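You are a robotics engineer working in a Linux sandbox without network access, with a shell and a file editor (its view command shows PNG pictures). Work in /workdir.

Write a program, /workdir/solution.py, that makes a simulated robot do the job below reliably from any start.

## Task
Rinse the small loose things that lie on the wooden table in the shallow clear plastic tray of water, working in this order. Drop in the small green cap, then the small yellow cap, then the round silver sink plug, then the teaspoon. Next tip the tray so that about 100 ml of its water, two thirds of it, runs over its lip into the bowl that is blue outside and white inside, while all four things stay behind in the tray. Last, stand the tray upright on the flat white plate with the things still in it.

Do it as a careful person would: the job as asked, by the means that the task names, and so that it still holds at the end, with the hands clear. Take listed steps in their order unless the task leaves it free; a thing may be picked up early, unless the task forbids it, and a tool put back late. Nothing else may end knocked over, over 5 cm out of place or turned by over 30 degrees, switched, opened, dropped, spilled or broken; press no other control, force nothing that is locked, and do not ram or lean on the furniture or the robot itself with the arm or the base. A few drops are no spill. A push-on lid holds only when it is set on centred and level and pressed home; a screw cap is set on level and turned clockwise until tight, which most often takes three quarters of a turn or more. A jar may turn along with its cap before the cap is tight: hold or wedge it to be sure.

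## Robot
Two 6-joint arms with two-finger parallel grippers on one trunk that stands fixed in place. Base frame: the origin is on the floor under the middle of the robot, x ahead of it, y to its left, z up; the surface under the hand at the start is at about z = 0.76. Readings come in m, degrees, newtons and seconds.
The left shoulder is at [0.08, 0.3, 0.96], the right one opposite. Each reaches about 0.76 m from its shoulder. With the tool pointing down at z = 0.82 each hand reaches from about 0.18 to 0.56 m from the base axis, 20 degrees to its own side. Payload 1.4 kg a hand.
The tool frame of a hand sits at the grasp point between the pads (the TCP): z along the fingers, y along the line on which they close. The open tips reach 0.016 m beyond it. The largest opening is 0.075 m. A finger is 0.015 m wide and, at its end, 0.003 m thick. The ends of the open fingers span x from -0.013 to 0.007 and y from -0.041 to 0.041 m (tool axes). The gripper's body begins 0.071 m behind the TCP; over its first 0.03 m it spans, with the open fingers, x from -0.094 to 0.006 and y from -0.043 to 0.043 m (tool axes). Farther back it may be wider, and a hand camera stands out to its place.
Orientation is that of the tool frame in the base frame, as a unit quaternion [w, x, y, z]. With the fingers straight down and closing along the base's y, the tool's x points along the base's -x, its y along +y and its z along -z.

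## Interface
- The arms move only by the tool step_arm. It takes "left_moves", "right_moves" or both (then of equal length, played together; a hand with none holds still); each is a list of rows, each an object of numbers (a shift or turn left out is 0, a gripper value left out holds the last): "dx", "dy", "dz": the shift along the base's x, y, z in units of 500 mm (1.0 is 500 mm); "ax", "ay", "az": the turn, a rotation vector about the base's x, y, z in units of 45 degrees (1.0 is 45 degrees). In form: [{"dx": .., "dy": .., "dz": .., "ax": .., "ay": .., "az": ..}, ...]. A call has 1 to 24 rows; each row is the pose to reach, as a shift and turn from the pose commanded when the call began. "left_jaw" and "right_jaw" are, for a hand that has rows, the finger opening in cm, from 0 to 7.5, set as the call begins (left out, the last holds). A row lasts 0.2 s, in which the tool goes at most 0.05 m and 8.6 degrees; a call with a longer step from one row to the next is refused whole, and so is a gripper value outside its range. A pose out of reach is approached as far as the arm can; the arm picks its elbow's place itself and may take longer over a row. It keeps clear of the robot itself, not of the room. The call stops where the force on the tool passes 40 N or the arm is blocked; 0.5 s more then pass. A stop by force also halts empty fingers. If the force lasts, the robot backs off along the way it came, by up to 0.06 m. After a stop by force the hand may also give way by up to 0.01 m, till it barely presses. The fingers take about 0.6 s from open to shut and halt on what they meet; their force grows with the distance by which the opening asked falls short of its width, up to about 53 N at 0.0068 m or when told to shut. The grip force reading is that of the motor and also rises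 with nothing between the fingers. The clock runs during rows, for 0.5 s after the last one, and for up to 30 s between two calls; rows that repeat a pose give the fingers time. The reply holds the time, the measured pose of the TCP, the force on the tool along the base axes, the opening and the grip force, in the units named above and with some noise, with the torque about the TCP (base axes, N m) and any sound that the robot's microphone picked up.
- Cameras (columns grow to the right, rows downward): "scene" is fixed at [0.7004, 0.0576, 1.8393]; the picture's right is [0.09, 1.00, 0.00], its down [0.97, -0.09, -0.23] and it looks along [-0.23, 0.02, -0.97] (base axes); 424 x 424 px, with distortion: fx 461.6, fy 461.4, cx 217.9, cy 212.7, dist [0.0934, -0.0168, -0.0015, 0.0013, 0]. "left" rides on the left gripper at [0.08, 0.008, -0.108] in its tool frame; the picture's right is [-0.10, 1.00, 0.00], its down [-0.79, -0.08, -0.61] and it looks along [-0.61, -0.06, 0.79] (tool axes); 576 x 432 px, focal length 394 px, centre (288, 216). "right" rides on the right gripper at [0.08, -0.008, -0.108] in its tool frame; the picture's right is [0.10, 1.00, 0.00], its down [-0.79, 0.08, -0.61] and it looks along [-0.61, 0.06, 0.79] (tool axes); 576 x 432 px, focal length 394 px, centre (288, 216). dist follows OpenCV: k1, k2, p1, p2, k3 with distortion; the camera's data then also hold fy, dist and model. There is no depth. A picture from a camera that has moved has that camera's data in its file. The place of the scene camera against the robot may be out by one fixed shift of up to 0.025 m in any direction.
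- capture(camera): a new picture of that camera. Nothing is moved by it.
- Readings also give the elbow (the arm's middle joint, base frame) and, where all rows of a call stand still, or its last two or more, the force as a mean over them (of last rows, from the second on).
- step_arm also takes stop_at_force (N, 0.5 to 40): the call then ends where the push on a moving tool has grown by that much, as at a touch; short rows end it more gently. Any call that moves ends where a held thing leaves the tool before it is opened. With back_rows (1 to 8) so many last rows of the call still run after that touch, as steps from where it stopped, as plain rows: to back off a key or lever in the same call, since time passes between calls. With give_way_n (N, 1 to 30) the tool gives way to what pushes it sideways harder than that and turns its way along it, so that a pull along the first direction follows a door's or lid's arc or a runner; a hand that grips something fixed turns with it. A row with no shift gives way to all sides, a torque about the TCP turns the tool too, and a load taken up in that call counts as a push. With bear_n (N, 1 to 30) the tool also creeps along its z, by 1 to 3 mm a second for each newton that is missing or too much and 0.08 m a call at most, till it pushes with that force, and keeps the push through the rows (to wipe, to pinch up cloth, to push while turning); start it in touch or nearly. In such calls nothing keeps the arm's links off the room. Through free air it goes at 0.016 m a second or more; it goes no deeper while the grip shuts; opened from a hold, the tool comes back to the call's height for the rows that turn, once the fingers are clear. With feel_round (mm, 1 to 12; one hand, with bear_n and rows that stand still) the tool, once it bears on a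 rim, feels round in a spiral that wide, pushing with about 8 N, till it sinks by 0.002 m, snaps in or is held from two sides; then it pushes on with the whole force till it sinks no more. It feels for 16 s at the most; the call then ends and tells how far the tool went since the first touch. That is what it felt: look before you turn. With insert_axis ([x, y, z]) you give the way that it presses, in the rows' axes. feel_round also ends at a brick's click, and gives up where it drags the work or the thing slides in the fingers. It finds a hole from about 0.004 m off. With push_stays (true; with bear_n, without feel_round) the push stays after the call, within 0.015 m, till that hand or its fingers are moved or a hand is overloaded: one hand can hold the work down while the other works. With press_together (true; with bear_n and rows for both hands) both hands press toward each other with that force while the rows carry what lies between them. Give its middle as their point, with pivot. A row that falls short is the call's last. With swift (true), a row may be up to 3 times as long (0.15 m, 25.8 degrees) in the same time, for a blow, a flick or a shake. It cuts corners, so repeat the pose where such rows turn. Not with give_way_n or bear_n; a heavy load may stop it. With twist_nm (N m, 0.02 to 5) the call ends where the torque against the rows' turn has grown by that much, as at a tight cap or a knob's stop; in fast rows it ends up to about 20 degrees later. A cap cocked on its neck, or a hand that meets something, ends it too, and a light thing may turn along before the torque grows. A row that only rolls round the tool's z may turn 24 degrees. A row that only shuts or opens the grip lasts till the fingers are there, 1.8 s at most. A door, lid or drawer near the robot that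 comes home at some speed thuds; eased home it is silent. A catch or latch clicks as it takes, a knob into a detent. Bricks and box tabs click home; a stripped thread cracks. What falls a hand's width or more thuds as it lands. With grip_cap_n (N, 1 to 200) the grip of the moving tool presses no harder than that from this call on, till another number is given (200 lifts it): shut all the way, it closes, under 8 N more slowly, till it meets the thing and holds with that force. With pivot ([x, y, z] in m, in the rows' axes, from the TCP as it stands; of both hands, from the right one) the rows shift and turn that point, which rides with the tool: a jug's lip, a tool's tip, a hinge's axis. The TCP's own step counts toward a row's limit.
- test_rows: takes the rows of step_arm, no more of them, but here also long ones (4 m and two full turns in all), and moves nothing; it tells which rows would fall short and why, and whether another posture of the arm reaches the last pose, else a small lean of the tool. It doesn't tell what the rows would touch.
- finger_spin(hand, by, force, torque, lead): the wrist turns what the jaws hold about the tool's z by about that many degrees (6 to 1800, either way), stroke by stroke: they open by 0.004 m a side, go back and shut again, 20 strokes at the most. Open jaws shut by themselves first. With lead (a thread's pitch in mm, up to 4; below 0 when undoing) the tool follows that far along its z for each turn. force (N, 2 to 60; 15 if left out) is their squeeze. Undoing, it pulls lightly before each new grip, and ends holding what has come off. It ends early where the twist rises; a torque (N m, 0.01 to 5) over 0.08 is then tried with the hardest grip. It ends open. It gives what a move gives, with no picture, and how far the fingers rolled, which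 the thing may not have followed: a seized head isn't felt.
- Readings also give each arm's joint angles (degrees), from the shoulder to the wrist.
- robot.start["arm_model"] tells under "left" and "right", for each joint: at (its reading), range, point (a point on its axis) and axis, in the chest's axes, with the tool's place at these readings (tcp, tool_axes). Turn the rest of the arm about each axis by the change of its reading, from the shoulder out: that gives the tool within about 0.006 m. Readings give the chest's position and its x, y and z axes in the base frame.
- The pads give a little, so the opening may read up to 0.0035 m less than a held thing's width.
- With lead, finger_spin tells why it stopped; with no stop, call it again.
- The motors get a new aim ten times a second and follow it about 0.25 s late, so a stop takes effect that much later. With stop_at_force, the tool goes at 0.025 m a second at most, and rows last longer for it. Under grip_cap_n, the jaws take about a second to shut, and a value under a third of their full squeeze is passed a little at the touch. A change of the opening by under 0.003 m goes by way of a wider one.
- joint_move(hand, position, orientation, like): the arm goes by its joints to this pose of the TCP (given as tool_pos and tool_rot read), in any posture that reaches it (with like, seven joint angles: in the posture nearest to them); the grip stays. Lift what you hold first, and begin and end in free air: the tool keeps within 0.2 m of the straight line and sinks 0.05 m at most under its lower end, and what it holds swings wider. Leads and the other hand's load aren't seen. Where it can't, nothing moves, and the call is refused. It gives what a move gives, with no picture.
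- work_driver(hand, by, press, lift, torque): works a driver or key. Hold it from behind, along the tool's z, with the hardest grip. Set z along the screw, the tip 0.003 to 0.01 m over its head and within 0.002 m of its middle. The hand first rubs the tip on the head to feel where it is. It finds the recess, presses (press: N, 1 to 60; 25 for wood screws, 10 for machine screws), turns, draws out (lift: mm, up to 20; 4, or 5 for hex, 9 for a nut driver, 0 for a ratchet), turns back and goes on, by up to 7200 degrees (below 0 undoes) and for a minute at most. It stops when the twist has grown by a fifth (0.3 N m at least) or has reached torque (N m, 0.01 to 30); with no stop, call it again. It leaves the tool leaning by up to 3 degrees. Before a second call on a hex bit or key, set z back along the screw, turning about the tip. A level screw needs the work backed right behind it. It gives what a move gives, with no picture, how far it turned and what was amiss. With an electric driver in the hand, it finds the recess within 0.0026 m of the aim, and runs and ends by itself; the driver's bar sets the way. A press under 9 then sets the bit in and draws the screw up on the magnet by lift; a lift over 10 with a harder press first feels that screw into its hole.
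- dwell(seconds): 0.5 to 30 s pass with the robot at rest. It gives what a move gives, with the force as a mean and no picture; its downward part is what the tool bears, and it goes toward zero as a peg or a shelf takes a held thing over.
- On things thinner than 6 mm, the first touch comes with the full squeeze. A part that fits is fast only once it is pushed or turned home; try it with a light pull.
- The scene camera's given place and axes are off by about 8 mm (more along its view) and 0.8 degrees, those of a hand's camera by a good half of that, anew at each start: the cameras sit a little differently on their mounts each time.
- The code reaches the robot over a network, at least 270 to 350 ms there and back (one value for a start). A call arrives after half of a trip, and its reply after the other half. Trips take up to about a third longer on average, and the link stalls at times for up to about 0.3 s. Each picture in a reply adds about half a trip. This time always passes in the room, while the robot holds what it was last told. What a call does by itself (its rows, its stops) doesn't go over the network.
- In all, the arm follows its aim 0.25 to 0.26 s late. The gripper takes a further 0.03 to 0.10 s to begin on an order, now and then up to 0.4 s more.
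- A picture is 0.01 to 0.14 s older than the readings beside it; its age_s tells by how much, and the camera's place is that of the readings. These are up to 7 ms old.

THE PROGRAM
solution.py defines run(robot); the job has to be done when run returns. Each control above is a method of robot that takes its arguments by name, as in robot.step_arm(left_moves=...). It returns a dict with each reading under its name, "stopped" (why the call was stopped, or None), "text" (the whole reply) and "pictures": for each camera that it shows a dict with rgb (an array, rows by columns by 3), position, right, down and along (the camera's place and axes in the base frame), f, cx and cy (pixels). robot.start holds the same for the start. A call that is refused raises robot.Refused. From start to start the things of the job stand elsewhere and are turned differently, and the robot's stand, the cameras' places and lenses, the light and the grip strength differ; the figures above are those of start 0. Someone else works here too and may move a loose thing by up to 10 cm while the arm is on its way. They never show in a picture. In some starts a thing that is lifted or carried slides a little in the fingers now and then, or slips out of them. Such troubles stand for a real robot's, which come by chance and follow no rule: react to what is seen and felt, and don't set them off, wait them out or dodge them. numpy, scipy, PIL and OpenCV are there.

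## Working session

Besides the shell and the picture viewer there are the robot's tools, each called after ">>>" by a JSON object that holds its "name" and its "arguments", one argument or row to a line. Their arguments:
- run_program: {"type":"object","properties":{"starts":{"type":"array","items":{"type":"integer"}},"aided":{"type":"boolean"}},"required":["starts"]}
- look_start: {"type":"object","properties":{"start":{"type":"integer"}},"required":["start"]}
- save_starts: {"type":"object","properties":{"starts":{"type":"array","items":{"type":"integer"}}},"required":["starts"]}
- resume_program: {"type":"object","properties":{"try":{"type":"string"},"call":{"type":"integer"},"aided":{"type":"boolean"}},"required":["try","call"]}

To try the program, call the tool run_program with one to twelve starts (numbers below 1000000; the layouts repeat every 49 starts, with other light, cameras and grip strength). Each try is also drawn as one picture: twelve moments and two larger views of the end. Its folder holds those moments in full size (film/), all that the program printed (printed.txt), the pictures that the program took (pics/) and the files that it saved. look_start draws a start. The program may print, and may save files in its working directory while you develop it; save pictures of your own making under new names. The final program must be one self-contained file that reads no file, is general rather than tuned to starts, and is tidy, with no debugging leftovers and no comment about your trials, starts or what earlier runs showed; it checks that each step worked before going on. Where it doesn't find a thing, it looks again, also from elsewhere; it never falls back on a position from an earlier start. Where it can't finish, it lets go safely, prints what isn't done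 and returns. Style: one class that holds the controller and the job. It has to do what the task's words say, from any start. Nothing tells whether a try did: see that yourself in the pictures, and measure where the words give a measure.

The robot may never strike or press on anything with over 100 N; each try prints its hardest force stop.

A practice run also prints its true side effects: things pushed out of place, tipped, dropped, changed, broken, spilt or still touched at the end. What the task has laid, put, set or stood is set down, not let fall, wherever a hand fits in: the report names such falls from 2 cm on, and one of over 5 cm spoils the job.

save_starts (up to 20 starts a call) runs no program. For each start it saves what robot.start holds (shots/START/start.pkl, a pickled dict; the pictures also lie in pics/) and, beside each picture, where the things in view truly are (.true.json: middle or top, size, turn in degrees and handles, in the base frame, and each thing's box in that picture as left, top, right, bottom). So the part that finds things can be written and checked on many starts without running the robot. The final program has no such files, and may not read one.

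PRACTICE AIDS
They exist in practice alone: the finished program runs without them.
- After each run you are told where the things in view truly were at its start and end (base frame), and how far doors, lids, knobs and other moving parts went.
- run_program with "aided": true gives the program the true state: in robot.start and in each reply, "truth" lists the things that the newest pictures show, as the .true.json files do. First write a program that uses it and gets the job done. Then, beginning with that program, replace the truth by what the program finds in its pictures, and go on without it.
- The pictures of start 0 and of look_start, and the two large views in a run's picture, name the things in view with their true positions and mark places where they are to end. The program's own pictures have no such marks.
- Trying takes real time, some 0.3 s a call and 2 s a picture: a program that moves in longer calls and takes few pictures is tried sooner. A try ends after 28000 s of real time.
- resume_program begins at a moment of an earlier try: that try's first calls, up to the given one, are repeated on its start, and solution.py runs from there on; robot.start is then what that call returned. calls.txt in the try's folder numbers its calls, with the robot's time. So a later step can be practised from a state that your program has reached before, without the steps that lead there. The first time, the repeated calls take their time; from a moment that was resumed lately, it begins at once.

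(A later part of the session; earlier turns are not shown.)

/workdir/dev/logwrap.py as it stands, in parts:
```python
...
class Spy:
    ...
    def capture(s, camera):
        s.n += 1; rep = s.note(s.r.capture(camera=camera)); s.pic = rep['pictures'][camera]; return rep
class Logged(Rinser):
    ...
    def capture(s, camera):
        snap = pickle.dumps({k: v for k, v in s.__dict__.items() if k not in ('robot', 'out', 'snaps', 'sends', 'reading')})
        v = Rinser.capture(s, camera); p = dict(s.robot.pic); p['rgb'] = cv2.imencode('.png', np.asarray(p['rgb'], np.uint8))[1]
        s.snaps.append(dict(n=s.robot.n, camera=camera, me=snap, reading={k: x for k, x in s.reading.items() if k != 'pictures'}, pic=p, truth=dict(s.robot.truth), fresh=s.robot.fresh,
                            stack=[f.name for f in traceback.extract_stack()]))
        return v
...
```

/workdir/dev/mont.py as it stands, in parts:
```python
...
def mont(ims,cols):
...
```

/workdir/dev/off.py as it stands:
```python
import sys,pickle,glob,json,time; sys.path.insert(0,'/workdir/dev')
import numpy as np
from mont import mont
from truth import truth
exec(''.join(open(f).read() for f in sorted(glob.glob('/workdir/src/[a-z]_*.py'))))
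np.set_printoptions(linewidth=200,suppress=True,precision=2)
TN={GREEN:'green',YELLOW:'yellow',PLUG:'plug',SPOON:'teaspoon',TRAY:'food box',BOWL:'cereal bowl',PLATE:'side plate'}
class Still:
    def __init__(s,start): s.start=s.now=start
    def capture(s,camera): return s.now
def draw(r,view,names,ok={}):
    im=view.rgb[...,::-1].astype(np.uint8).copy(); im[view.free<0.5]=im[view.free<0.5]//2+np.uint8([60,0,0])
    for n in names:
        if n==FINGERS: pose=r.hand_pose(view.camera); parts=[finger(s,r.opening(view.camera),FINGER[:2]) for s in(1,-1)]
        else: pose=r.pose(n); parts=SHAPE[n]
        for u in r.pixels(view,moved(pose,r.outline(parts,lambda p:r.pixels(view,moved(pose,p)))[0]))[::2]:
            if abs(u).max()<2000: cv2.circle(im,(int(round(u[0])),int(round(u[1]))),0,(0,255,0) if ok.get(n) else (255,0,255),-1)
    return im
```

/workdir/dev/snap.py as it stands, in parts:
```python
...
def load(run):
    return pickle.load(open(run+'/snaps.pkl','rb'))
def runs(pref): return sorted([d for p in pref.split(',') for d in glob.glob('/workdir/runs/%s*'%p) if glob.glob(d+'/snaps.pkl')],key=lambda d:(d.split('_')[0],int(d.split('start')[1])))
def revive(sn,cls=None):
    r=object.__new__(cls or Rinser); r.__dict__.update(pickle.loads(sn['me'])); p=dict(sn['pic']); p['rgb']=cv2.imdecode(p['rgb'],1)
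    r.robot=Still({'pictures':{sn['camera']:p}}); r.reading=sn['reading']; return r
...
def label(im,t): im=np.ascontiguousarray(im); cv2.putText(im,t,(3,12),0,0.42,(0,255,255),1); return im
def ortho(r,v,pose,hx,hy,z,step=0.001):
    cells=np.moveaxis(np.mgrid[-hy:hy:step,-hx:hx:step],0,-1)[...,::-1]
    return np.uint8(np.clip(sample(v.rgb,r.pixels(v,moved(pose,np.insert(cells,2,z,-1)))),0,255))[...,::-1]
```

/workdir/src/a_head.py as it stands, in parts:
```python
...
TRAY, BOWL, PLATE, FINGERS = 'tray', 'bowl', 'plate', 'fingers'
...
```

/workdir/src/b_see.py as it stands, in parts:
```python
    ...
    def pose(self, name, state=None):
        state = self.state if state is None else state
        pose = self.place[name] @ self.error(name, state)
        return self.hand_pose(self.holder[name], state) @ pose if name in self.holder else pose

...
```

```bash
cd /workdir && cat src/e_job.py; cat dev/logwrap.py
```

```text
    # ------------------------------------------------------------------ finding and checking

    def look(self, camera, wanted=()):
        """Take a picture, follow up the known things in it, and search it for wanted ones that are in doubt."""
        view = self.capture(camera)
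        names = [name for name in THINGS if name in self.place and name not in self.holder]
        if camera != 'scene' and self.opening(camera) > 0.07:
            names.insert(0, FINGERS)
        view.matches = self.observe(view, names)
        for name in (YELLOW, GREEN, PLATE, BOWL, TRAY, PLUG, SPOON):
            in_doubt = (view.matches.get(name) or 0) < 0.7 if camera == 'scene' else name not in self.place
            if name in wanted and in_doubt:
                score, pose = self.search(view, name)
                before = self.place.pop(name, pose)
                if score > 0.4:
                    reversed_tray = name == TRAY and pose[:3, 0] @ before[:3, 0] < 0
                    self.put(name, pose @ turn(z=180 * reversed_tray), NEWLY_FOUND)
                    view.matches[name] = self.track(view, name)
        return view

    def survey(self, hand, wanted=()):
        """Look over a hand's side of the table from several sides; this also shows how the arm is off."""
        tilt, lean = grid(range(0, 50, 5), range(-30, 31, 5))
        for swing, distance, roll in ((25, 0.52, 0), (12, 0.5, 55), (30, 0.6, 10), (33, 0.52, -55)):
            spot = SHOULDER[hand] @ turn(z=-SIDE[hand] * swing) @ shift(distance, 0, -0.2)
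            poses = spot @ aim(-SIDE[hand] * roll, tilt, lean) @ shift(0.034, 0, -0.19)
            costs = self.strain(hand, poses, OPEN) + (tilt ** 2 + lean ** 2) / 40 ** 2
            self.travel(hand, poses[costs.argmin()], OPEN)
            self.look(hand, wanted)
        self.rest()

    def find(self, *names):
        """Make sure where these things are: from above, and if need be with each hand. Gives the view from above."""
        self.rest()
        for name in self.place:
            self.doubt(name, NUDGED)
        view = self.look('scene', {*names, *self.place})
        for hand in ('right', 'left'):
            if set(names) - set(self.place):
                self.survey(hand, names)
        for name in names:
            if name not in self.place:
                raise Hitch(f'the {name} is nowhere to be seen')
        return view

    def still_there(self, name, hand):
        """A last look at a thing. One that was doubted just before, yet found in the same place, is trusted."""
        pose, doubted_at = self.pose(name), self.doubted.pop(name, np.inf)
        self.doubt(name, NUDGED)
        for camera in (hand, 'scene') if name in SMALL_THINGS else ('scene', hand):
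            match = self.look(camera).matches[name]
            if match is not None:
                break
        if (match or 0) > (0.6 if name in SMALL_THINGS else 0.7) or norm((pose - doubted_at)[:2, 3]) < 0.006:
            return True
        self.doubted[name] = pose
        return False

    def change_in(self, view, name, awaited):
        """Share of a thing's middle that looks different from when the awaited thing was first looked for there."""
        points = grid(np.arange(-0.068, 0.069, 0.002), np.arange(-0.03, 0.031, 0.002), [0.02]).T
        now = sample(view.rgb, self.pixels(view, moved(self.pose(name), points))[None])
        return (norm(now - self.looks_before.setdefault(awaited, now), axis=-1) > 15).mean()

    def lies_in_tray(self, name):
        view = self.find(TRAY)
        return self.change_in(view, TRAY, name) > 0.03 and name not in self.place and self.search(view, name)[0] < 0.62

    def water_in_bowl(self, view):
        """Millilitres in the bowl, judged by the width of the water's surface; 0 if no water shows."""
        radii = np.arange(0.03, 0.064, 0.0002)[:, None, None]
        rings = (ring(1, 0) * (radii + beyond) + (0.7 * radii - 0.012) * [0, 0, 1] for beyond in (-0.002, 0.002))
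        inside, outside = (self.pixels(view, moved(self.pose(BOWL), points)) for points in rings)
        free = sample(view.free, inside) * sample(view.free, outside)
        darker = 1 - sample(view.rgb, inside)[..., 0] / (sample(view.rgb, outside)[..., 0] + 1)
        edges = (np.clip(darker, -0.1, 0.25) * free).sum(1) / np.maximum(free.sum(1), 36)
        return 107 * (radii.flat[edges.argmax()] / 0.0535) ** 3.4 if edges.max() > 0.07 else 0.0

    # ------------------------------------------------------------------ handling things

    def pick_up(self, name, *later_legs):
        hand, grip, goal = self.best_grip(name, later_legs)
        on_thing = inv(self.pose(name)) @ goal
        self.travel(hand, goal, WIDTH[name] + 0.025)
        self.follow(hand, HOVER @ goal, 0.5, exact=True)
        if not self.still_there(name, hand):
            raise Hitch(f'the {name} is not where it was')
        goal = self.pose(name) @ on_thing
        if self.settle(hand, goal) > 0.008:
            raise Hitch(f'the fingers did not get round the {name}')
        if name == TRAY:
            self.set_jaw(hand, 0.012)
        self.set_jaw(hand, 0, 5, grip_cap_n=SQUEEZE[name])
        if abs(self.opening(hand) - WIDTH[name]) > 0.004:
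            raise Hitch(f'the fingers missed the {name}')
        self.taken_at = self.hand_pose(hand)
        x, _, z = (inv(self.taken_at) @ goal)[:3, 3]
        self.put(name, shift(x, 0, z) @ inv(grip), NUDGED, hand)
        if name == TRAY:
            self.bearing = True
            self.follow(hand, shift(z=0.015) @ self.taken_at, 0.2)
        self.rise(hand)
        self.check_hold(name)

    def check_hold(self, name):
        if self.opening(self.holder[name]) < 0.001:
            raise Hitch(f'the {name} slipped out of the fingers')

    def bring(self, name, target, ways):
        """Carry the held thing to just over the best of its poses at the target. Gives that pose."""
        hand = self.holder[name]
        for _ in range(3):
            pose = self.best_way(name, ways())
            on_target, goal = inv(self.pose(target)) @ pose, pose @ inv(self.in_hand(name))
            self.travel(hand, goal)
            if target != BOWL:
                self.follow(hand, HOVER @ goal, 0.4, exact=True)
            self.check_hold(name)
            if self.still_there(target, hand):
                return self.pose(target) @ on_target
            self.travel(hand, self.taken_at)
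            self.look('scene', [target])
            if target not in self.place:
                break
        raise Hitch(f'the {target} is not where it was')

    def release(self, name, by):
        hand = self.holder.pop(name)
        del self.place[name]
        self.set_jaw(hand, self.opening(hand) + by, 4)
        self.rise(hand)

    def set_down(self, name, pose):
        """Lower the held thing till it stands, hand its weight over, and open the fingers little by little."""
        hand = self.holder[name]
        goal = pose @ inv(self.in_hand(name))
        self.settle(hand, shift(z=0.004) @ goal, 1)
        self.bearing = False
        self.follow(hand, shift(z=-0.003) @ goal, 0.2)
        for wider in (0.004, 0.008, 0.012):
            self.set_jaw(hand, WIDTH[name] + wider)
        self.release(name, 0.012)

    def let_go(self):
        """Put back what is still held, and clear the hands."""
        for name, hand in list(self.holder.items()):
            self.set_jaw(hand, 0, 5)
            if self.opening(hand) > 0.001:
                self.travel(hand, self.taken_at)
                self.follow(hand, HOVER @ self.taken_at, 0.4, exact=True)
                self.set_down(name, self.taken_at @ self.in_hand(name))
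            else:
                self.release(name, 0.025)
        for hand in SIDE:
            if self.reading[hand + '_grasp_force'] > 5:
                self.set_jaw(hand, self.opening(hand) + 0.02)
        self.rest()

    # ------------------------------------------------------------------ the job

    def get_bearings(self):
        self.find(*THINGS)
        for hand in SIDE:
            self.survey(hand)

    def rinse(self, name):
        if self.lies_in_tray(name):
            return
        if name not in self.place:
            self.find(name)
        self.pick_up(name, self.drop_poses(name))
        hand, pose = self.holder[name], self.bring(name, TRAY, lambda: self.drop_poses(name))
        self.settle(hand, shift(z=0.022) @ pose @ inv(self.in_hand(name)), 2)
        self.settle(hand, pose @ inv(self.in_hand(name)), 1)
        self.release(name, 0.008)
        if not self.lies_in_tray(name):
            raise Hitch(f'the {name} did not land in the tray')
        self.in_tray[name] = (inv(self.pose(TRAY)) @ pose)[0, 3]

    def tip_over_bowl(self, angle):
        hand, over_bowl = self.holder[TRAY], self.bring(TRAY, BOWL, self.pour_poses) @ inv(tipped(0))

        def tip(end, speed):
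            start = np.degrees(np.arcsin(-self.pose(TRAY)[2, 0]))
            poses = over_bowl @ tipped(np.linspace(start, end, 7)[1:]) @ inv(self.in_hand(TRAY))
            self.follow(hand, poses, speed, exact=end > start > 20)

        try:
            tip(30, 0.4)
            tip((30 + angle) / 2, 0.15)
            tip(angle, 0.15)
            self.reading = self.robot.dwell(seconds=2)
        finally:
            tip(0, 0.5)

    def pour(self):
        self.find(TRAY, BOWL, PLATE)
        self.pick_up(TRAY, self.pour_poses(), self.plate_poses())
        angle = POUR_ANGLE
        for _ in range(2):
            self.tip_over_bowl(angle)
            self.check_hold(TRAY)
            self.travel(self.holder[TRAY], self.taken_at)
            self.poured = self.water_in_bowl(self.look('scene'))
            if not 0 < self.poured < 0.87 * POUR_ML:
                break
            angle += min((POUR_ML - self.poured) / ML_PER_DEGREE, 8)

    def stand_on_plate(self):
        if TRAY not in self.holder:
            self.find(TRAY, PLATE)
            self.pick_up(TRAY, self.plate_poses())
        self.change_in(self.look('scene'), PLATE, TRAY)
        self.set_down(TRAY, self.bring(TRAY, PLATE, self.plate_poses))

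    def check_result(self):
        view = self.find(BOWL, PLATE)
        self.poured = self.water_in_bowl(view)
        if self.change_in(view, PLATE, TRAY) < 0.4:
            raise Hitch('the tray does not show on the plate')
        if abs(self.poured - POUR_ML) > 0.25 * POUR_ML:
            raise Hitch(f'the bowl shows about {self.poured:.0f} ml')

    def persist(self, step, *things):
        """Do a step, starting it afresh after a hitch. Gives the last hitch if it never worked."""
        hitch = None
        for self.attempt in range(6):
            try:
                if hitch:
                    self.let_go()
                return step(*things)
            except (Hitch, self.robot.Refused) as error:
                hitch = error
        return hitch

    def run(self):
        steps = [('find the things', self.get_bearings),
                 *((f'drop the {name} into the tray', self.rinse, name) for name in SMALL_THINGS),
                 ('pour into the bowl', self.pour), ('stand the tray on the plate', self.stand_on_plate),
                 ('confirm the result', self.check_result)]
        for number, (_, *step) in enumerate(steps):
            hitch = self.persist(*step)
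            if hitch:
                self.persist(self.let_go)
                print(f'Stopped: {hitch}. Not done: ' + '; '.join(step[0] for step in steps[number:]) + '.')
                return
        print(f'Done: the tray stands on the plate, and the bowl shows about {self.poured:.0f} ml.')


def run(robot):
    Rinser(robot).run()


import pickle, time, traceback
TN = {GREEN: 'green', YELLOW: 'yellow', PLUG: 'plug', SPOON: 'teaspoon', TRAY: 'food box', BOWL: 'cereal bowl', PLATE: 'side plate'}
np.set_printoptions(linewidth=200, suppress=True, precision=1)
class Spy:
    def __init__(s, robot):
        s.r = robot; s.start = robot.start; s.Refused = robot.Refused; s.truth = {}; s.n = 0; s.note(robot.start); s.pic = None
    def note(s, rep):
        s.fresh = set()
        for x in rep.get('truth') or []:
            if 'centre' in x and 'size' in x:
                n = x['name']
                if n == 'lid': n = 'green' if max(x['size']) < 0.03 else 'yellow'
                s.truth[n] = x; s.fresh.add(n)
        return rep
    def step_arm(s, **k): s.n += 1; return s.r.step_arm(**k)
    def dwell(s, **k): s.n += 1; return s.r.dwell(**k)
    def capture(s, camera):
        s.n += 1; rep = s.note(s.r.capture(camera=camera)); s.pic = rep['pictures'][camera]; return rep
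class Logged(Rinser):
    def __init__(s, robot):
        s.out = open('out.txt', 'w', buffering=1); s.snaps = []; s.t0 = time.time(); s.sends = []
        Rinser.__init__(s, Spy(robot))
    def say(s, *a): print('%3d %5.1f' % (s.robot.n, s.reading['t']), *a, file=s.out)
    def capture(s, camera):
        snap = pickle.dumps({k: v for k, v in s.__dict__.items() if k not in ('robot', 'out', 'snaps', 'sends', 'reading')})
        v = Rinser.capture(s, camera); p = dict(s.robot.pic); p['rgb'] = cv2.imencode('.png', np.asarray(p['rgb'], np.uint8))[1]
        s.snaps.append(dict(n=s.robot.n, camera=camera, me=snap, reading={k: x for k, x in s.reading.items() if k != 'pictures'}, pic=p, truth=dict(s.robot.truth), fresh=s.robot.fresh,
                            stack=[f.name for f in traceback.extract_stack()]))
        return v
    def err(s, n):
        if TN[n] not in s.robot.truth or n not in s.place: return ''
        x = s.robot.truth[TN[n]]; P = s.pose(n)
        return '%s%s' % ((moved(P, np.array([[0, 0, HEIGHT[n] / 2]]))[0] - x['centre']) * 1000, ' y%.0f' % ((yaw_of(P) - x['yaw'] + 90) % 180 - 90) if n in (TRAY, SPOON) else '')
    def inside(s):
        T = s.robot.truth
        if 'food box' not in T: return
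        B = frame(T['food box']['centre']) @ turn(z=T['food box']['yaw']) @ shift(z=-0.03)
        if TRAY in s.place and s.pose(TRAY)[:3, 0] @ B[:3, 0] < 0: B = B @ turn(z=180)
        s.say('   tray', T['food box']['centre'], 'yaw', T['food box']['yaw'], 'tilt', T['food box']['tilt'], '|', *['%s%s t%d%s' % (n[:2], (inv(B) @ [*T[n]['centre'], 1])[:3].round(3) * 1000, T[n]['tilt'], ' y%d' % ((T[n]['yaw'] - yaw_of(B) + 90) % 360 - 90) if n == 'teaspoon' else '') for n in ('green', 'yellow', 'plug', 'teaspoon') if n in T and norm(np.subtract(T[n]['centre'], T['food box']['centre'])) < 0.11])
    def look(s, camera, wanted=()):
        m = Rinser.look(s, camera, wanted)
        s.say('look', camera, ' '.join(n[:3] + ('%d' % min(99, v * 100) if v else 'XX' if v == 0 else '--') for n, v in m.matches.items()))
        if camera == 'scene' and s.in_tray: s.inside()
        return m
    def search(s, view, name):
        sc, p = Rinser.search(s, view, name); s.say('  search', name, '%.2f' % sc, None if p is None else (p[:2, 3] * 1000)); return sc, p
    def send(s, hand, poses, jaw=None, **k):
        try:
            t = Rinser.send(s, hand, poses, jaw, **k)
            x = [l for l in s.reading['text'].split('\n') if not l.startswith(('left_', 'right_', 'chest', 't:', 'left joints allow', 'right joints allow'))]
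            if t or x: s.say('SEND', t, [l[:80] for l in x if l != t][:2])
            return t
        except Exception as e: s.say('SEND', repr(e)); raise
        finally: s.sends.append((s.robot.n, hand, poses, s.read_pose(hand), dict(s.holder), {k: x for k, x in s.reading.items() if k.startswith(hand)}))
    def set_jaw(s, hand, jaw, *a, **k):
        Rinser.set_jaw(s, hand, jaw, *a, **k)
        if not jaw: s.say('shut', s.opening(hand), s.reading[hand + '_grasp_force'])
    def settle(s, hand, goal, *a):
        e0 = (s.hand_pose(hand) - goal)[:3, 3] * 1000; n = s.robot.n
        r = Rinser.settle(s, hand, goal, *a); s.say('settle', hand[0], e0, '->', s.robot.n - n, (s.hand_pose(hand) - goal)[:3, 3] * 1000, rotation_of(s.hand_pose(hand) @ inv(goal))); return r
    def still_there(s, name, *c):
        e0 = s.err(name); r = Rinser.still_there(s, name, *c); s.say('still', name, r, e0, '->', s.err(name), *['held ' + s.err(n) + ' tilt %s' % s.robot.truth.get(TN[n], {}).get('tilt') for n in s.holder]); return r
    def change_in(s, *a):
        r = Rinser.change_in(s, *a); s.say('change', a[1:], '%.3f' % r); return r
    def water_in_bowl(s, v):
        r = Rinser.water_in_bowl(s, v); s.say('NOTE water %.0f' % r); return r
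    def best_grip(s, name, legs):
        r = Rinser.best_grip(s, name, legs); s.say('GRIP', name, r[0], 'q', s.joints_for(r[0], r[2]).round(), 'real %d' % (time.time() - s.t0)); return r
    def persist(s, step, *a):
        def wrapped(*a):
            try: return step(*a)
            except Exception as e: s.say('HITCH', repr(e)); raise
        return Rinser.persist(s, wrapped, *a)
    def release(s, name, by):
        hand = s.holder[name]; s.last_hold = hand, s.hand_pose(hand), s.in_hand(name)
        if EXTRA and name in (SPOON,): s.capture(hand); s.inside()
        Rinser.release(s, name, by)
        if EXTRA and name in (SPOON, TRAY): s.capture(hand); s.inside()
    def follow(s, hand, poses, speed=1.0, *a, **k):
        Rinser.follow(s, hand, poses, speed, *a, **k)
        if TRAY in s.holder and s.pose(TRAY)[2, 0] < -0.3:
            if EXTRA: s.capture('scene'); s.inside()
            s.say('pitch %.1f roll %.1f' % tuple(np.degrees(np.arcsin(-s.pose(TRAY)[2, :2]))), 'lip', (s.pose(TRAY) @ shift(0.081, 0, 0.06) - s.pose(BOWL))[:3, 3] * 1000, 'open', s.opening(hand), 'real %d' % (time.time() - s.t0))
            if EXTRA and s.pose(TRAY)[2, 0] < -0.78: s.capture(hand)
    def dump(s):
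        hand, pose, in_hand = s.last_hold; old = s.taken_at @ in_hand
        s.travel(hand, pose, 0.03); s.follow(hand, HOVER @ pose, 0.5, exact=True); s.settle(hand, pose)
        s.set_jaw(hand, 0.012); s.set_jaw(hand, 0, 5, grip_cap_n=200); s.put(TRAY, in_hand, NUDGED, hand); s.load = 0.65
        s.follow(hand, shift(z=0.015) @ pose, 0.2)
        at = frame((old[0, 3] - 0.02, old[1, 3] - 0.03, TABLE)) @ turn(z=np.arange(0, 360, 10))
        p = s.best_way(TRAY, (at[:, None] @ tipped(np.array([0, 45, 95])), np.zeros(36))) @ inv(tipped(0))
        s.travel(hand, p @ tipped(0) @ inv(in_hand))
        Rinser.follow(s, hand, p @ tipped(np.linspace(10, 97, 9)) @ inv(in_hand), 0.8); s.robot.dwell(seconds=2); s.capture(hand); s.inside()
EXTRA, DUMP = True, True
def run(robot):
    r = Logged(robot)
    try:
        r.run(); r.capture('scene'); r.inside(); r.say('END real %d' % (time.time() - r.t0))
        if DUMP and r.poured: r.dump()
    except Exception:
        r.say(traceback.format_exc()); raise
    finally:
        pickle.dump((r.snaps, r.sends), open('snaps.pkl', 'wb'))
```

```bash
cd /workdir && cat dev/v1.py dev/snap.py dev/from_snap.py dev/brief.py dev/t_dry.py; ls; ls runs 2>/dev/null | tail -40
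```

```text
from snap import *
ims=[]
for d in runs(sys.argv[1]):
    S,_=load(d); row={}
    for sn in S:
        if sn['camera']=='scene' and 'find' in sn['stack'] and 'get_bearings' not in sn['stack']:
            r=revive(sn); v=r.capture('scene'); row[len(r.in_tray)]=label(ortho(r,v,r.pose(TRAY),0.1,0.06,0.02,0.0008),d[-7:]+' %d'%sn['n'])
    sn=[x for x in S if x['stack'][-2]=='run'][-1]; r=revive(sn); v=r.capture('scene')
    row[5]=ortho(r,v,r.last_hold[1]@r.last_hold[2],0.1,0.06,0.02,0.0008); row[6]=ortho(r,v,r.pose(BOWL),0.085,0.075,0.025,0.001)
    ims+=[row.get(k,np.zeros((9,9,3),np.uint8)) for k in range(7)]
cv2.imwrite('m.png',mont(ims,7))
from off import *
def load(run):
    return pickle.load(open(run+'/snaps.pkl','rb'))
def runs(pref): return sorted([d for p in pref.split(',') for d in glob.glob('/workdir/runs/%s*'%p) if glob.glob(d+'/snaps.pkl')],key=lambda d:(d.split('_')[0],int(d.split('start')[1])))
def revive(sn,cls=None):
    r=object.__new__(cls or Rinser); r.__dict__.update(pickle.loads(sn['me'])); p=dict(sn['pic']); p['rgb']=cv2.imdecode(p['rgb'],1)
    r.robot=Still({'pictures':{sn['camera']:p}}); r.reading=sn['reading']; return r
def raw(sn): return cv2.imdecode(sn['pic']['rgb'],1)[...,::-1].copy()
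def label(im,t): im=np.ascontiguousarray(im); cv2.putText(im,t,(3,12),0,0.42,(0,255,255),1); return im
def ortho(r,v,pose,hx,hy,z,step=0.001):
    cells=np.moveaxis(np.mgrid[-hy:hy:step,-hx:hx:step],0,-1)[...,::-1]
    return np.uint8(np.clip(sample(v.rgb,r.pixels(v,moved(pose,np.insert(cells,2,z,-1)))),0,255))[...,::-1]
# from_snap.py RUN call < body : writes a logged solution.py that takes up the state saved at that capture and runs the body
from snap import *
import base64,textwrap
snaps,sends=load(runs(sys.argv[1])[0]); sn=[x for x in snaps if x['n']==int(sys.argv[2])][0]
src=''.join(open(f).read() for f in sorted(glob.glob('/workdir/src/[a-z]_*.py')))+open('/workdir/dev/logwrap.py').read().replace('EXTRA, DUMP = True, True','EXTRA, DUMP = False, False')
me=dict(pickle.loads(snaps[0]['me']),**pickle.loads(sn['me']))
open('/workdir/solution.py','w').write(src+f'''
import base64
def run(robot):
    start = robot.start; robot.start = dict(start, pictures={{h: dict(right=[1, 0, 0], down=[0, 1, 0], along=[0, 0, 1], position=[0, 0, 0]) for h in SIDE}})
    s = Logged(robot); s.robot.n = {sn['n']}; s.robot.truth = {sn['truth']!r}
    s.__dict__.update(pickle.loads(base64.b64decode({base64.b64encode(pickle.dumps(me))!r})))
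    try:
{textwrap.indent(sys.stdin.read(),' '*8)}
    finally:
        pickle.dump((s.snaps, s.sends), open('snaps.pkl', 'wb'))
''')
import sys,glob,re
for d in sorted(glob.glob('/workdir/runs/%s*'%sys.argv[1]),key=lambda d:int(d.split('start')[1])):
    L=open(d+'/out.txt').read().split('\n'); print('==',d.split('/')[-1]); last=None
    for i,l in enumerate(L):
        if 'joints allow' in l: continue
        if re.search('HITCH|SEND|False|END|Error|NOTE',l) or ('search' in l and i>12 and float(re.search(r' (\d\.\d\d) ',l).group(1))>0.35): print(l[:170])
        elif '   tray [' in l and 'te[' in l and len(sys.argv)>2:
            k=l.split('tilt')[1]
            if k!=last and not re.search(r'te\[[^]]* (\d\d\d|[6-9]\d)\.\]',l): print(l[:10],'tilt',re.sub(r'\.| (?= )','',k))
            last=k
        elif 'pitch 5' in l: print(l)
from off import *
class Fake:
    class Refused(Exception): pass
    def __init__(s,st): s.start=dict(st); s.cur=dict(st); s.t=0; s.calls=0; s.minm=99; s.notes=set()
    def step_arm(s,**k):
        for h in SIDE:
            if h+'_moves' not in k: continue
            w,*xyz=s.cur[h+'_tool_rot']; P=frame(s.cur[h+'_tool_pos'],np.degrees(Rotation.from_quat([*xyz,w]).as_rotvec())); last=P
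            assert 1<=len(k[h+'_moves'])<=24
            for r in k[h+'_moves']:
                Q=turn(45*r['ax'],45*r['ay'],45*r['az'])@P; Q[:3,3]=P[:3,3]+0.5*np.array([r['dx'],r['dy'],r['dz']])
                d=inv(last)@Q; assert norm(d[:3,3])<0.05 and norm(rotation_of(d))<8.6,(norm(d[:3,3]),norm(rotation_of(d))); last=Q
                q=inverse(h,Q@TIPS); m=np.minimum(q-JOINT_LOW,JOINT_HIGH-q)
                if m.min()<-3.5: s.notes.add('joint%d %s'%(m.argmin(),list(s.r.holder)))
                c,rad=s.r.arm_balls(h,Q@TIPS,s.cur[h+'_opening'])
                for n in s.r.place:
                    if n not in s.r.holder and (s.r.distance_from(n,c)-rad)[rad>0.009].min()<0.003: s.notes.add('hit '+n)
                o='left' if h=='right' else 'right'; c2,r2=s.r.arm_balls(o,s.r.hand_pose(o),OPEN)
                s.minm=min(s.minm,(norm(c[:,None]-c2,axis=-1)-rad[:,None]-r2).min())
            q=Rotation.from_matrix(Q[:3,:3]).as_quat(); s.cur={**s.cur,h+'_tool_pos':Q[:3,3],h+'_tool_rot':[q[3],*q[:3]]}
            if h+'_jaw' in k: s.cur[h+'_opening']=k[h+'_jaw']/100 or WIDTH[s.r.now]
            s.t+=0.9+0.2*len(k[h+'_moves']); s.calls+=1
        return s.cur
    def dwell(s,seconds): s.t+=seconds; return s.cur
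    def capture(s,camera): return s.start
class Dry(Rinser):
    def look(s,camera,wanted=()):
        for n in wanted:
            if n not in s.place: s.put(n,shift(*s.T[TN[n]]['centre'][:2],TABLE)@turn(z=s.T[TN[n]]['yaw']),NUDGED)
        return SimpleNamespace(matches={n:1 for n in THINGS})
    def change_in(s,v,n,a): r=a in s.looks_before; s.looks_before[a]=1; return r
    def search(s,v,n): return 0,None
    def water_in_bowl(s,v): return 100
    def pick_up(s,name,*a): s.now=name; return super().pick_up(name,*a)
for st in eval(sys.argv[1]):
    rb=Fake(pickle.load(open(f'/workdir/shots/{st}/start.pkl','rb'))); r=rb.r=Dry(rb); r.T=truth(st); t0=time.time()
    print(st,end=' '); r.run(); print('   t %.0f calls %d arms %.3f'%(rb.t,rb.calls,rb.minm),rb.notes,'%.1fs'%(time.time()-t0))
dev
pics
runs
shots
solution.py
src
start0
004_start0
004_start17
004_start30
004_start6
005_start6
006_start6
007_start6
008_start6
009_start6
010_start6
013_start0
013_start14
013_start24
013_start3
013_start8
013_start9
014_start10
014_start18
014_start19
014_start2
014_start26
014_start31
014_start38
014_start39
014_start50
014_start53
014_start54
014_start56
015_start26
016_start26
017_start26
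018_start10
019_start10
020_start10
021_start10
022_start10
023_start10
024_start19
025_start19
026_start19
```

```bash
cd /workdir/dev && cat > v1.py <<'E'
from snap import *
ims=[]
for d in runs(sys.argv[1]):
    S,_=load(d); row={}
    for sn in S:
        if sn['camera']=='scene' and 'find' in sn['stack'] and 'get_bearings' not in sn['stack']:
            r=revive(sn)
            if TRAY not in r.place: continue
            v=r.capture('scene'); row[len(r.in_tray)]=label(ortho(r,v,r.pose(TRAY),0.1,0.06,0.02,0.0008),d[-7:]+' %d'%sn['n'])
    try:
        sn=[x for x in S if x['stack'][-2]=='run'][-1]; r=revive(sn); v=r.capture('scene')
        row[5]=ortho(r,v,r.last_hold[1]@r.last_hold[2],0.1,0.06,0.02,0.0008); row[6]=ortho(r,v,r.pose(BOWL),0.085,0.075,0.025,0.001)
    except Exception as e: print(d,repr(e))
    ims+=[row.get(k,np.zeros((9,9,3),np.uint8)) for k in (3,4,5,6)]
cv2.imwrite('m.png',mont(ims,8))
E
python3 v1.py 014,013; cd ..; python3 dev/brief.py 014 v | cut -c1-170
```

```text
/workdir/runs/014_start26 AttributeError("'Rinser' object has no attribute 'last_hold'")
== 014_start2
101 202.8  tilt  0 | gr[46 -3 9] t0 ye[-47 -1 10] t0 pl[ 1 1 24] t12 te[-0 15 24] t5 y0
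105 212.7  tilt  0 | gr[46 -3 9] t0 ye[-47 -1 10] t0 pl[ 1 1 24] t12 te[-0 15 24] t4 y0
113 232.2  tilt  2 | gr[46 -5 9] t2 ye[-48 -1 11] t2 pl[ 0 0 24] t11 te[-1 14 23] t3 y0
116 245.4 pitch 54.0 roll 0.6 lip [  1.   -0.9 118.6] open 0.0064 real 775
121 260.9  tilt  3 | gr[49 -6 11] t3 ye[-45 -1 8] t3 pl[ 2 -0 23] t13 te[ 1 14 23] t4 y-2
121 260.9 NOTE water 100
125 269.4  tilt  5 | gr[49 -4 13] t5 ye[-44 -1 6] t5 pl[ 2 -0 23] t15 te[ 2 15 24] t6 y-2
134 287.0  tilt  2 | gr[48 -5 11] t5 ye[-46 -2 8] t2 pl[ 1 -0 22] t11 te[ 1 14 23] t4 y-1
134 287.0 NOTE water 100
135 287.0 END real 1009
== 014_start10
 84 166.5 HITCH RuntimeError('the fingers did not get round the teaspoon')
106 212.0  tilt  0 | gr[29 6 9] t0 ye[ 3 4 17] t26 pl[-12 -2 31] t26 te[ -3 -18 29] t21 y173
118 242.4  tilt  2 | gr[-31 -6 10] t2 ye[-5 -4 17] t28 pl[11 2 30] t28 te[ 3 18 28] t23 y-7
121 255.5 pitch 53.8 roll 1.6 lip [  3.6  -1.2 128. ] open 0.0065 real 506
126 271.9  tilt  2 | gr[ 32 -20 10] t2 ye[ 34 -16 19] t30 pl[40 6 41] t70 te[-2 17 23] t53 y-2
126 271.9 NOTE water 106
127 271.9  tilt  2 | gr[ 32 -20 10] t2 ye[ 34 -16 19] t29 pl[40 6 41] t70 te[-2 17 23] t53 y-2
130 279.3  tilt  8 | gr[ 33 -20 13] t8 ye[ 35 -16 22] t24 pl[37 5 45] t66 te[-1 17 23] t49 y-2
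139 297.3  tilt  3 | gr[-18 19 7] t3 ye[-19 16 16] t28 pl[-0 2 35] t39 te[ 0 -14 13] t41 y177
139 297.3 NOTE water 106
140 297.3 END real 709
== 014_start18
 69 135.3 HITCH RuntimeError('stopped in row 7 (right hand): the held thing left the tool; the commanded pose is now the measured one')
 74 141.8   search plug 0.77 [ 504. -280.]
105 200.9 still tray False [-3.5 -1.6  0.5] y-0 -> [-3.5 -1.6  0.5] y-0 held [ 1.4 -2.5  2.4] y2 tilt 11
119 227.5  tilt  0 | gr[46 1 9] t0 ye[-48 8 16] t24 pl[ 1 -1 25] t14 te[ -1 -15 23] t23 y178
133 258.4  tilt  1 | gr[46 2 8] t1 ye[-49 9 16] t24 pl[ 1 -2 24] t12 te[ -0 -15 21] t30 y178
136 271.4 pitch 53.6 roll 0.5 lip [  1.7   0.9 117.4] open 0.0065 real 608
141 287.0  tilt  2 | gr[56 6 11] t2 ye[-11 15 16] t178 te[ 1 -12 13] t6 y178
141 287.0 NOTE water 104
145 294.9  tilt  7 | gr[58 6 16] t7 ye[-10 16 16] t173 pl[11 -0 19] t7 te[ 3 -12 14] t11 y178
154 311.7  tilt  2 | gr[55 7 11] t2 ye[-13 15 17] t178 pl[ 4 0 72] t7 te[ 0 -12 14] t6 y179
154 311.7 NOTE water 104
155 311.7 END real 787
== 014_start19
 80 165.5   search plug 0.37 [ 674. -226.]
 91 188.7 still tray False [  9.6 -10.1   0.5] y-1 -> [  9.5 -10.1   0.5] y-1 held [10.7 -9.   0.5] y-0 tilt 19
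104 215.1  tilt  0 | gr[-28 -1 10] t1 ye[23 -5 10] t0 pl[-6 2 30] t2 te[ -0 -14 25] t9 y1
115 241.2  tilt  7 | ye[15 -1 9] t7 pl[24 1 28] t7 te[11 17 33] t22 y177
118 254.9 pitch 54.5 roll -0.3 lip [ -0.3   2.4 115.7] open 0.0072 real 640
122 267.8  tilt  6 | ye[28 -1 11] t6 pl[38 1 31] t6 te[32 19 40] t36 y180
122 267.8 NOTE water 101
123 267.8  tilt  6 | ye[28 -1 11] t6 pl[38 2 31] t6 te[32 19 40] t36 y180
126 276.3  tilt  7 | ye[29 -1 11] t7 pl[37 1 32] t7 te[32 19 40] t37 y181
136 294.0  tilt  3 | ye[-29 -0 11] t3 pl[-38 -1 32] t3 te[-25 -13 40] t33 y-8
136 294.0 NOTE water 101
137 294.0 END real 826
== 014_start26
 30  63.2 HITCH RuntimeError('stopped in row 5 (right hand): the force on the tool passed its limit at 40 N (the readings are from after the stop); the commanded pose is 
 42  82.9 HITCH RuntimeError('stopped in row 4 (right hand): the force on the tool passed its limit at 40 N (the readings are from after the stop); the commanded pose is 
 53  98.9 END real 116
== 014_start31
100 201.0  tilt  0 | gr[-48 -5 9] t0 ye[53 -1 11] t0 pl[22 -1 26] t16 te[-0 15 27] t26 y183
112 230.9  tilt  3 | gr[-45 -15 11] t3 ye[52 -3 8] t3 pl[22 2 25] t16 te[-0 14 21] t23 y184
115 244.3 pitch 53.7 roll 1.4 lip [  2.7  -1.1 123.3] open 0.0067 real 546
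120 260.4  tilt  3 | gr[ -4 -21 10] t3 ye[55 -6 11] t3 pl[36 1 30] t17 te[ 3 14 21] t26 y182
120 260.4 NOTE water 109
124 267.8  tilt  2 | gr[ -6 -20 10] t2 ye[54 -4 9] t2 pl[34 2 28] t14 te[ 2 14 21] t16 y181
134 287.0  tilt  5 | gr[ 6 22 11] t5 ye[-54 6 10] t5 pl[-33 -1 29] t17 te[ -2 -14 21] t26 y2
134 287.0 NOTE water 109
135 287.0 END real 823
== 014_start38
 79 162.8   search plug 0.42 [ 750. -216.]
 98 201.0  tilt  0 | gr[31 -1 10] t1 ye[-46 4 10] t0 pl[-2 2 30] t2 te[ 1 -13 26] t13 y1
109 228.9  tilt  2 | ye[48 -3 10] t2 pl[ 3 -1 29] t2 te[-1 14 26] t19 y183
112 242.3 pitch 53.6 roll -1.4 lip [  0.4   0.5 125.7] open 0.0064 real 504
116 256.2  tilt  2 | ye[55 -3 12] t2 pl[36 -0 31] t6 te[ 3 13 21] t14 y181
116 256.2 NOTE water 106
117 256.2  tilt  2 | ye[55 -3 12] t2 pl[36 -0 32] t6 te[ 3 13 21] t14 y181
120 263.6  tilt  5 | ye[55 -3 16] t5 pl[36 -0 34] t9 te[ 3 12 22] t17 y181
130 281.1  tilt  2 | ye[53 -4 12] t3 pl[34 -0 31] t5 te[ 1 14 21] t15 y180
130 281.1 NOTE water 106
131 281.1 END real 682
== 014_start39
 40  90.2   search teaspoon 0.82 [ 506. -254.]
 72 156.8 still tray False [-10.1  -6.4   0.5] y-0 -> [-10.   -6.4   0.5] y-0 held [-9.7 -5.  -1.2] tilt 0
 92 198.3 HITCH RuntimeError('stopped in row 8 (right hand): the held thing left the tool; the commanded pose is now the measured one')
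 98 206.5   search teaspoon 0.83 [ 482. -244.]
108 230.4 still tray False [-10.2  -5.6   0.5] y0 -> [-10.2  -5.6   0.5] y0 held [-11.4  -4.3   0.3] y-0 tilt 21
120 254.0  tilt  0 | gr[-49 -0 9] t0 ye[51 1 10] t0 pl[-4 0 23] t10 te[ 2 14 26] t18 y0
131 280.2  tilt  1 | gr[-49 -1 10] t1 ye[51 2 9] t1 pl[-4 1 23] t11 te[ 0 15 25] t6 y-1
134 294.4 pitch 53.5 roll 1.2 lip [  2.1  -0.2 124.6] open 0.0064 real 663
138 307.1  tilt  2 | gr[-39 -3 11] t8 ye[54 -1 12] t2 pl[ 5 0 23] t9 te[ 2 14 24] t2 y-2
138 307.1 NOTE water 102
139 307.1  tilt  2 | gr[-39 -3 10] t8 ye[54 -1 12] t2 pl[ 5 0 23] t9 te[ 2 14 24] t2 y-2
142 314.8  tilt  8 | gr[-37 -2 5] t3 ye[55 0 17] t8 pl[ 5 0 23] t4 te[ 2 14 23] t8 y-2
152 333.6  tilt  3 | gr[40 2 10] t3 ye[-53 -1 7] t3 pl[-4 -1 22] t13 te[ -1 -15 23] t6 y179
152 333.6 NOTE water 102
153 333.6 END real 881
== 014_start50
 99 200.8  tilt  0 | gr[31 -0 9] t0 ye[-20 -8 10] t0 pl[ 0 -0 30] t3 te[ 2 -14 27] t17 y3
111 232.8  tilt  2 | gr[-29 -1 9] t2 ye[20 8 10] t2 pl[ 1 -1 30] t2 te[-2 15 26] t10 y183
114 246.3 pitch 53.9 roll 0.9 lip [  0.7  -0.7 120. ] open 0.0065 real 538
119 264.0  tilt  3 | gr[ 48 -19 12] t3 ye[54 10 13] t3 pl[34 -1 32] t12 te[ 2 12 22] t16 y180
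119 264.0 NOTE water 0
123 271.9  tilt  6 | gr[ 49 -19 14] t6 ye[54 10 16] t6 pl[33 -1 33] t16 te[ 1 12 22] t19 y180
133 290.4  tilt  2 | gr[-45 19 8] t2 ye[-51 -10 8] t2 pl[-30 1 28] t9 te[ 0 -12 22] t11 y0
133 290.4 NOTE water 108
134 290.4 END real 810
== 014_start53
100 205.3  tilt  0 | gr[-48 5 10] t0 ye[41 2 11] t1 pl[-2 0 30] t4 te[ 1 -16 27] t24 y182
113 233.6  tilt  1 | gr[47 -6 10] t0 ye[-42 -1 11] t0 pl[ 1 -0 30] t4 te[-1 15 27] t12 y1
116 247.2 pitch 54.0 roll -0.7 lip [  0.5   1.9 117.2] open 0.0065 real 492
120 260.7  tilt  2 | gr[56 -7 10] t2 ye[ 29 -18 11] t2 pl[30 1 31] t17 te[ 3 15 20] t10 y-2
120 260.7 NOTE water 105
125 270.8  tilt  7 | gr[59 -8 16] t7 ye[ 31 -18 14] t7 pl[30 1 33] t21 te[ 4 15 20] t15 y-2
135 288.5  tilt  2 | gr[55 -9 11] t2 ye[ 27 -18 11] t2 pl[26 3 30] t22 te[ 1 15 19] t11 y0
135 288.5 NOTE water 104
136 288.5 END real 698
== 014_start54
 79 157.5   search plug 0.40 [ 748. -324.]
 88 176.5 HITCH RuntimeError('stopped in row 8 (right hand): the held thing left the tool; the commanded pose is now the measured one')
 93 184.3   search teaspoon 0.76 [ 632. -346.]
104 213.9 HITCH RuntimeError('stopped in row 10 (right hand): the held thing left the tool; the commanded pose is now the measured one')
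109 221.3   search teaspoon 0.70 [ 638. -148.]
112 231.2 still teaspoon False [-3.6  0.1 -1. ] y2 -> [19.4 59.1 -1. ] y2
112 231.2 HITCH RuntimeError('the teaspoon is not where it was')
115 238.6   search teaspoon 0.65 [ 616. -204.]
135 280.4  tilt  0 | gr[-33 -1 9] t0 ye[31 -2 10] t0 pl[ 3 -1 30] t3 te[ -1 -23 36] t161 y171
146 306.7  tilt  5 | gr[33 3 9] t5 ye[-31 3 11] t5 pl[-3 2 30] t5 te[ 1 22 38] t160 y-5
149 320.1 pitch 54.6 roll -0.5 lip [  2.2   1.5 116.5] open 0.007 real 602
153 334.2 NOTE water 106
166 358.4 NOTE water 106
167 358.4 END real 782
== 014_start56
 98 206.1  tilt  0 | gr[-31 -3 9] t0 ye[26 3 11] t0 pl[-4 1 30] t2 te[-2 -7 28] t4 y169
109 232.8  tilt  2 | gr[31 3 9] t2 ye[-27 -2 11] t2 pl[ 4 -1 30] t4 te[ 3 7 28] t7 y-11
112 246.2 pitch 54.2 roll -1.0 lip [  3.5   0.6 119.5] open 0.0067 real 484
116 260.1  tilt  2 | gr[31 4 10] t2 ye[-25 -2 10] t1 pl[ 5 0 30] t2 te[ 2 8 28] t4 y-11
116 260.1 NOTE water 101
120 268.1  tilt  2 | gr[31 1 9] t2 ye[-26 -4 11] t3 pl[ 5 -1 29] t4 te[ 3 7 27] t9 y-11
130 286.6  tilt  0 | gr[30 3 9] t0 ye[-27 -2 10] t0 pl[ 4 -1 30] t3 te[ 2 8 28] t9 y-11
130 286.6 NOTE water 100
131 286.6 END real 669
```

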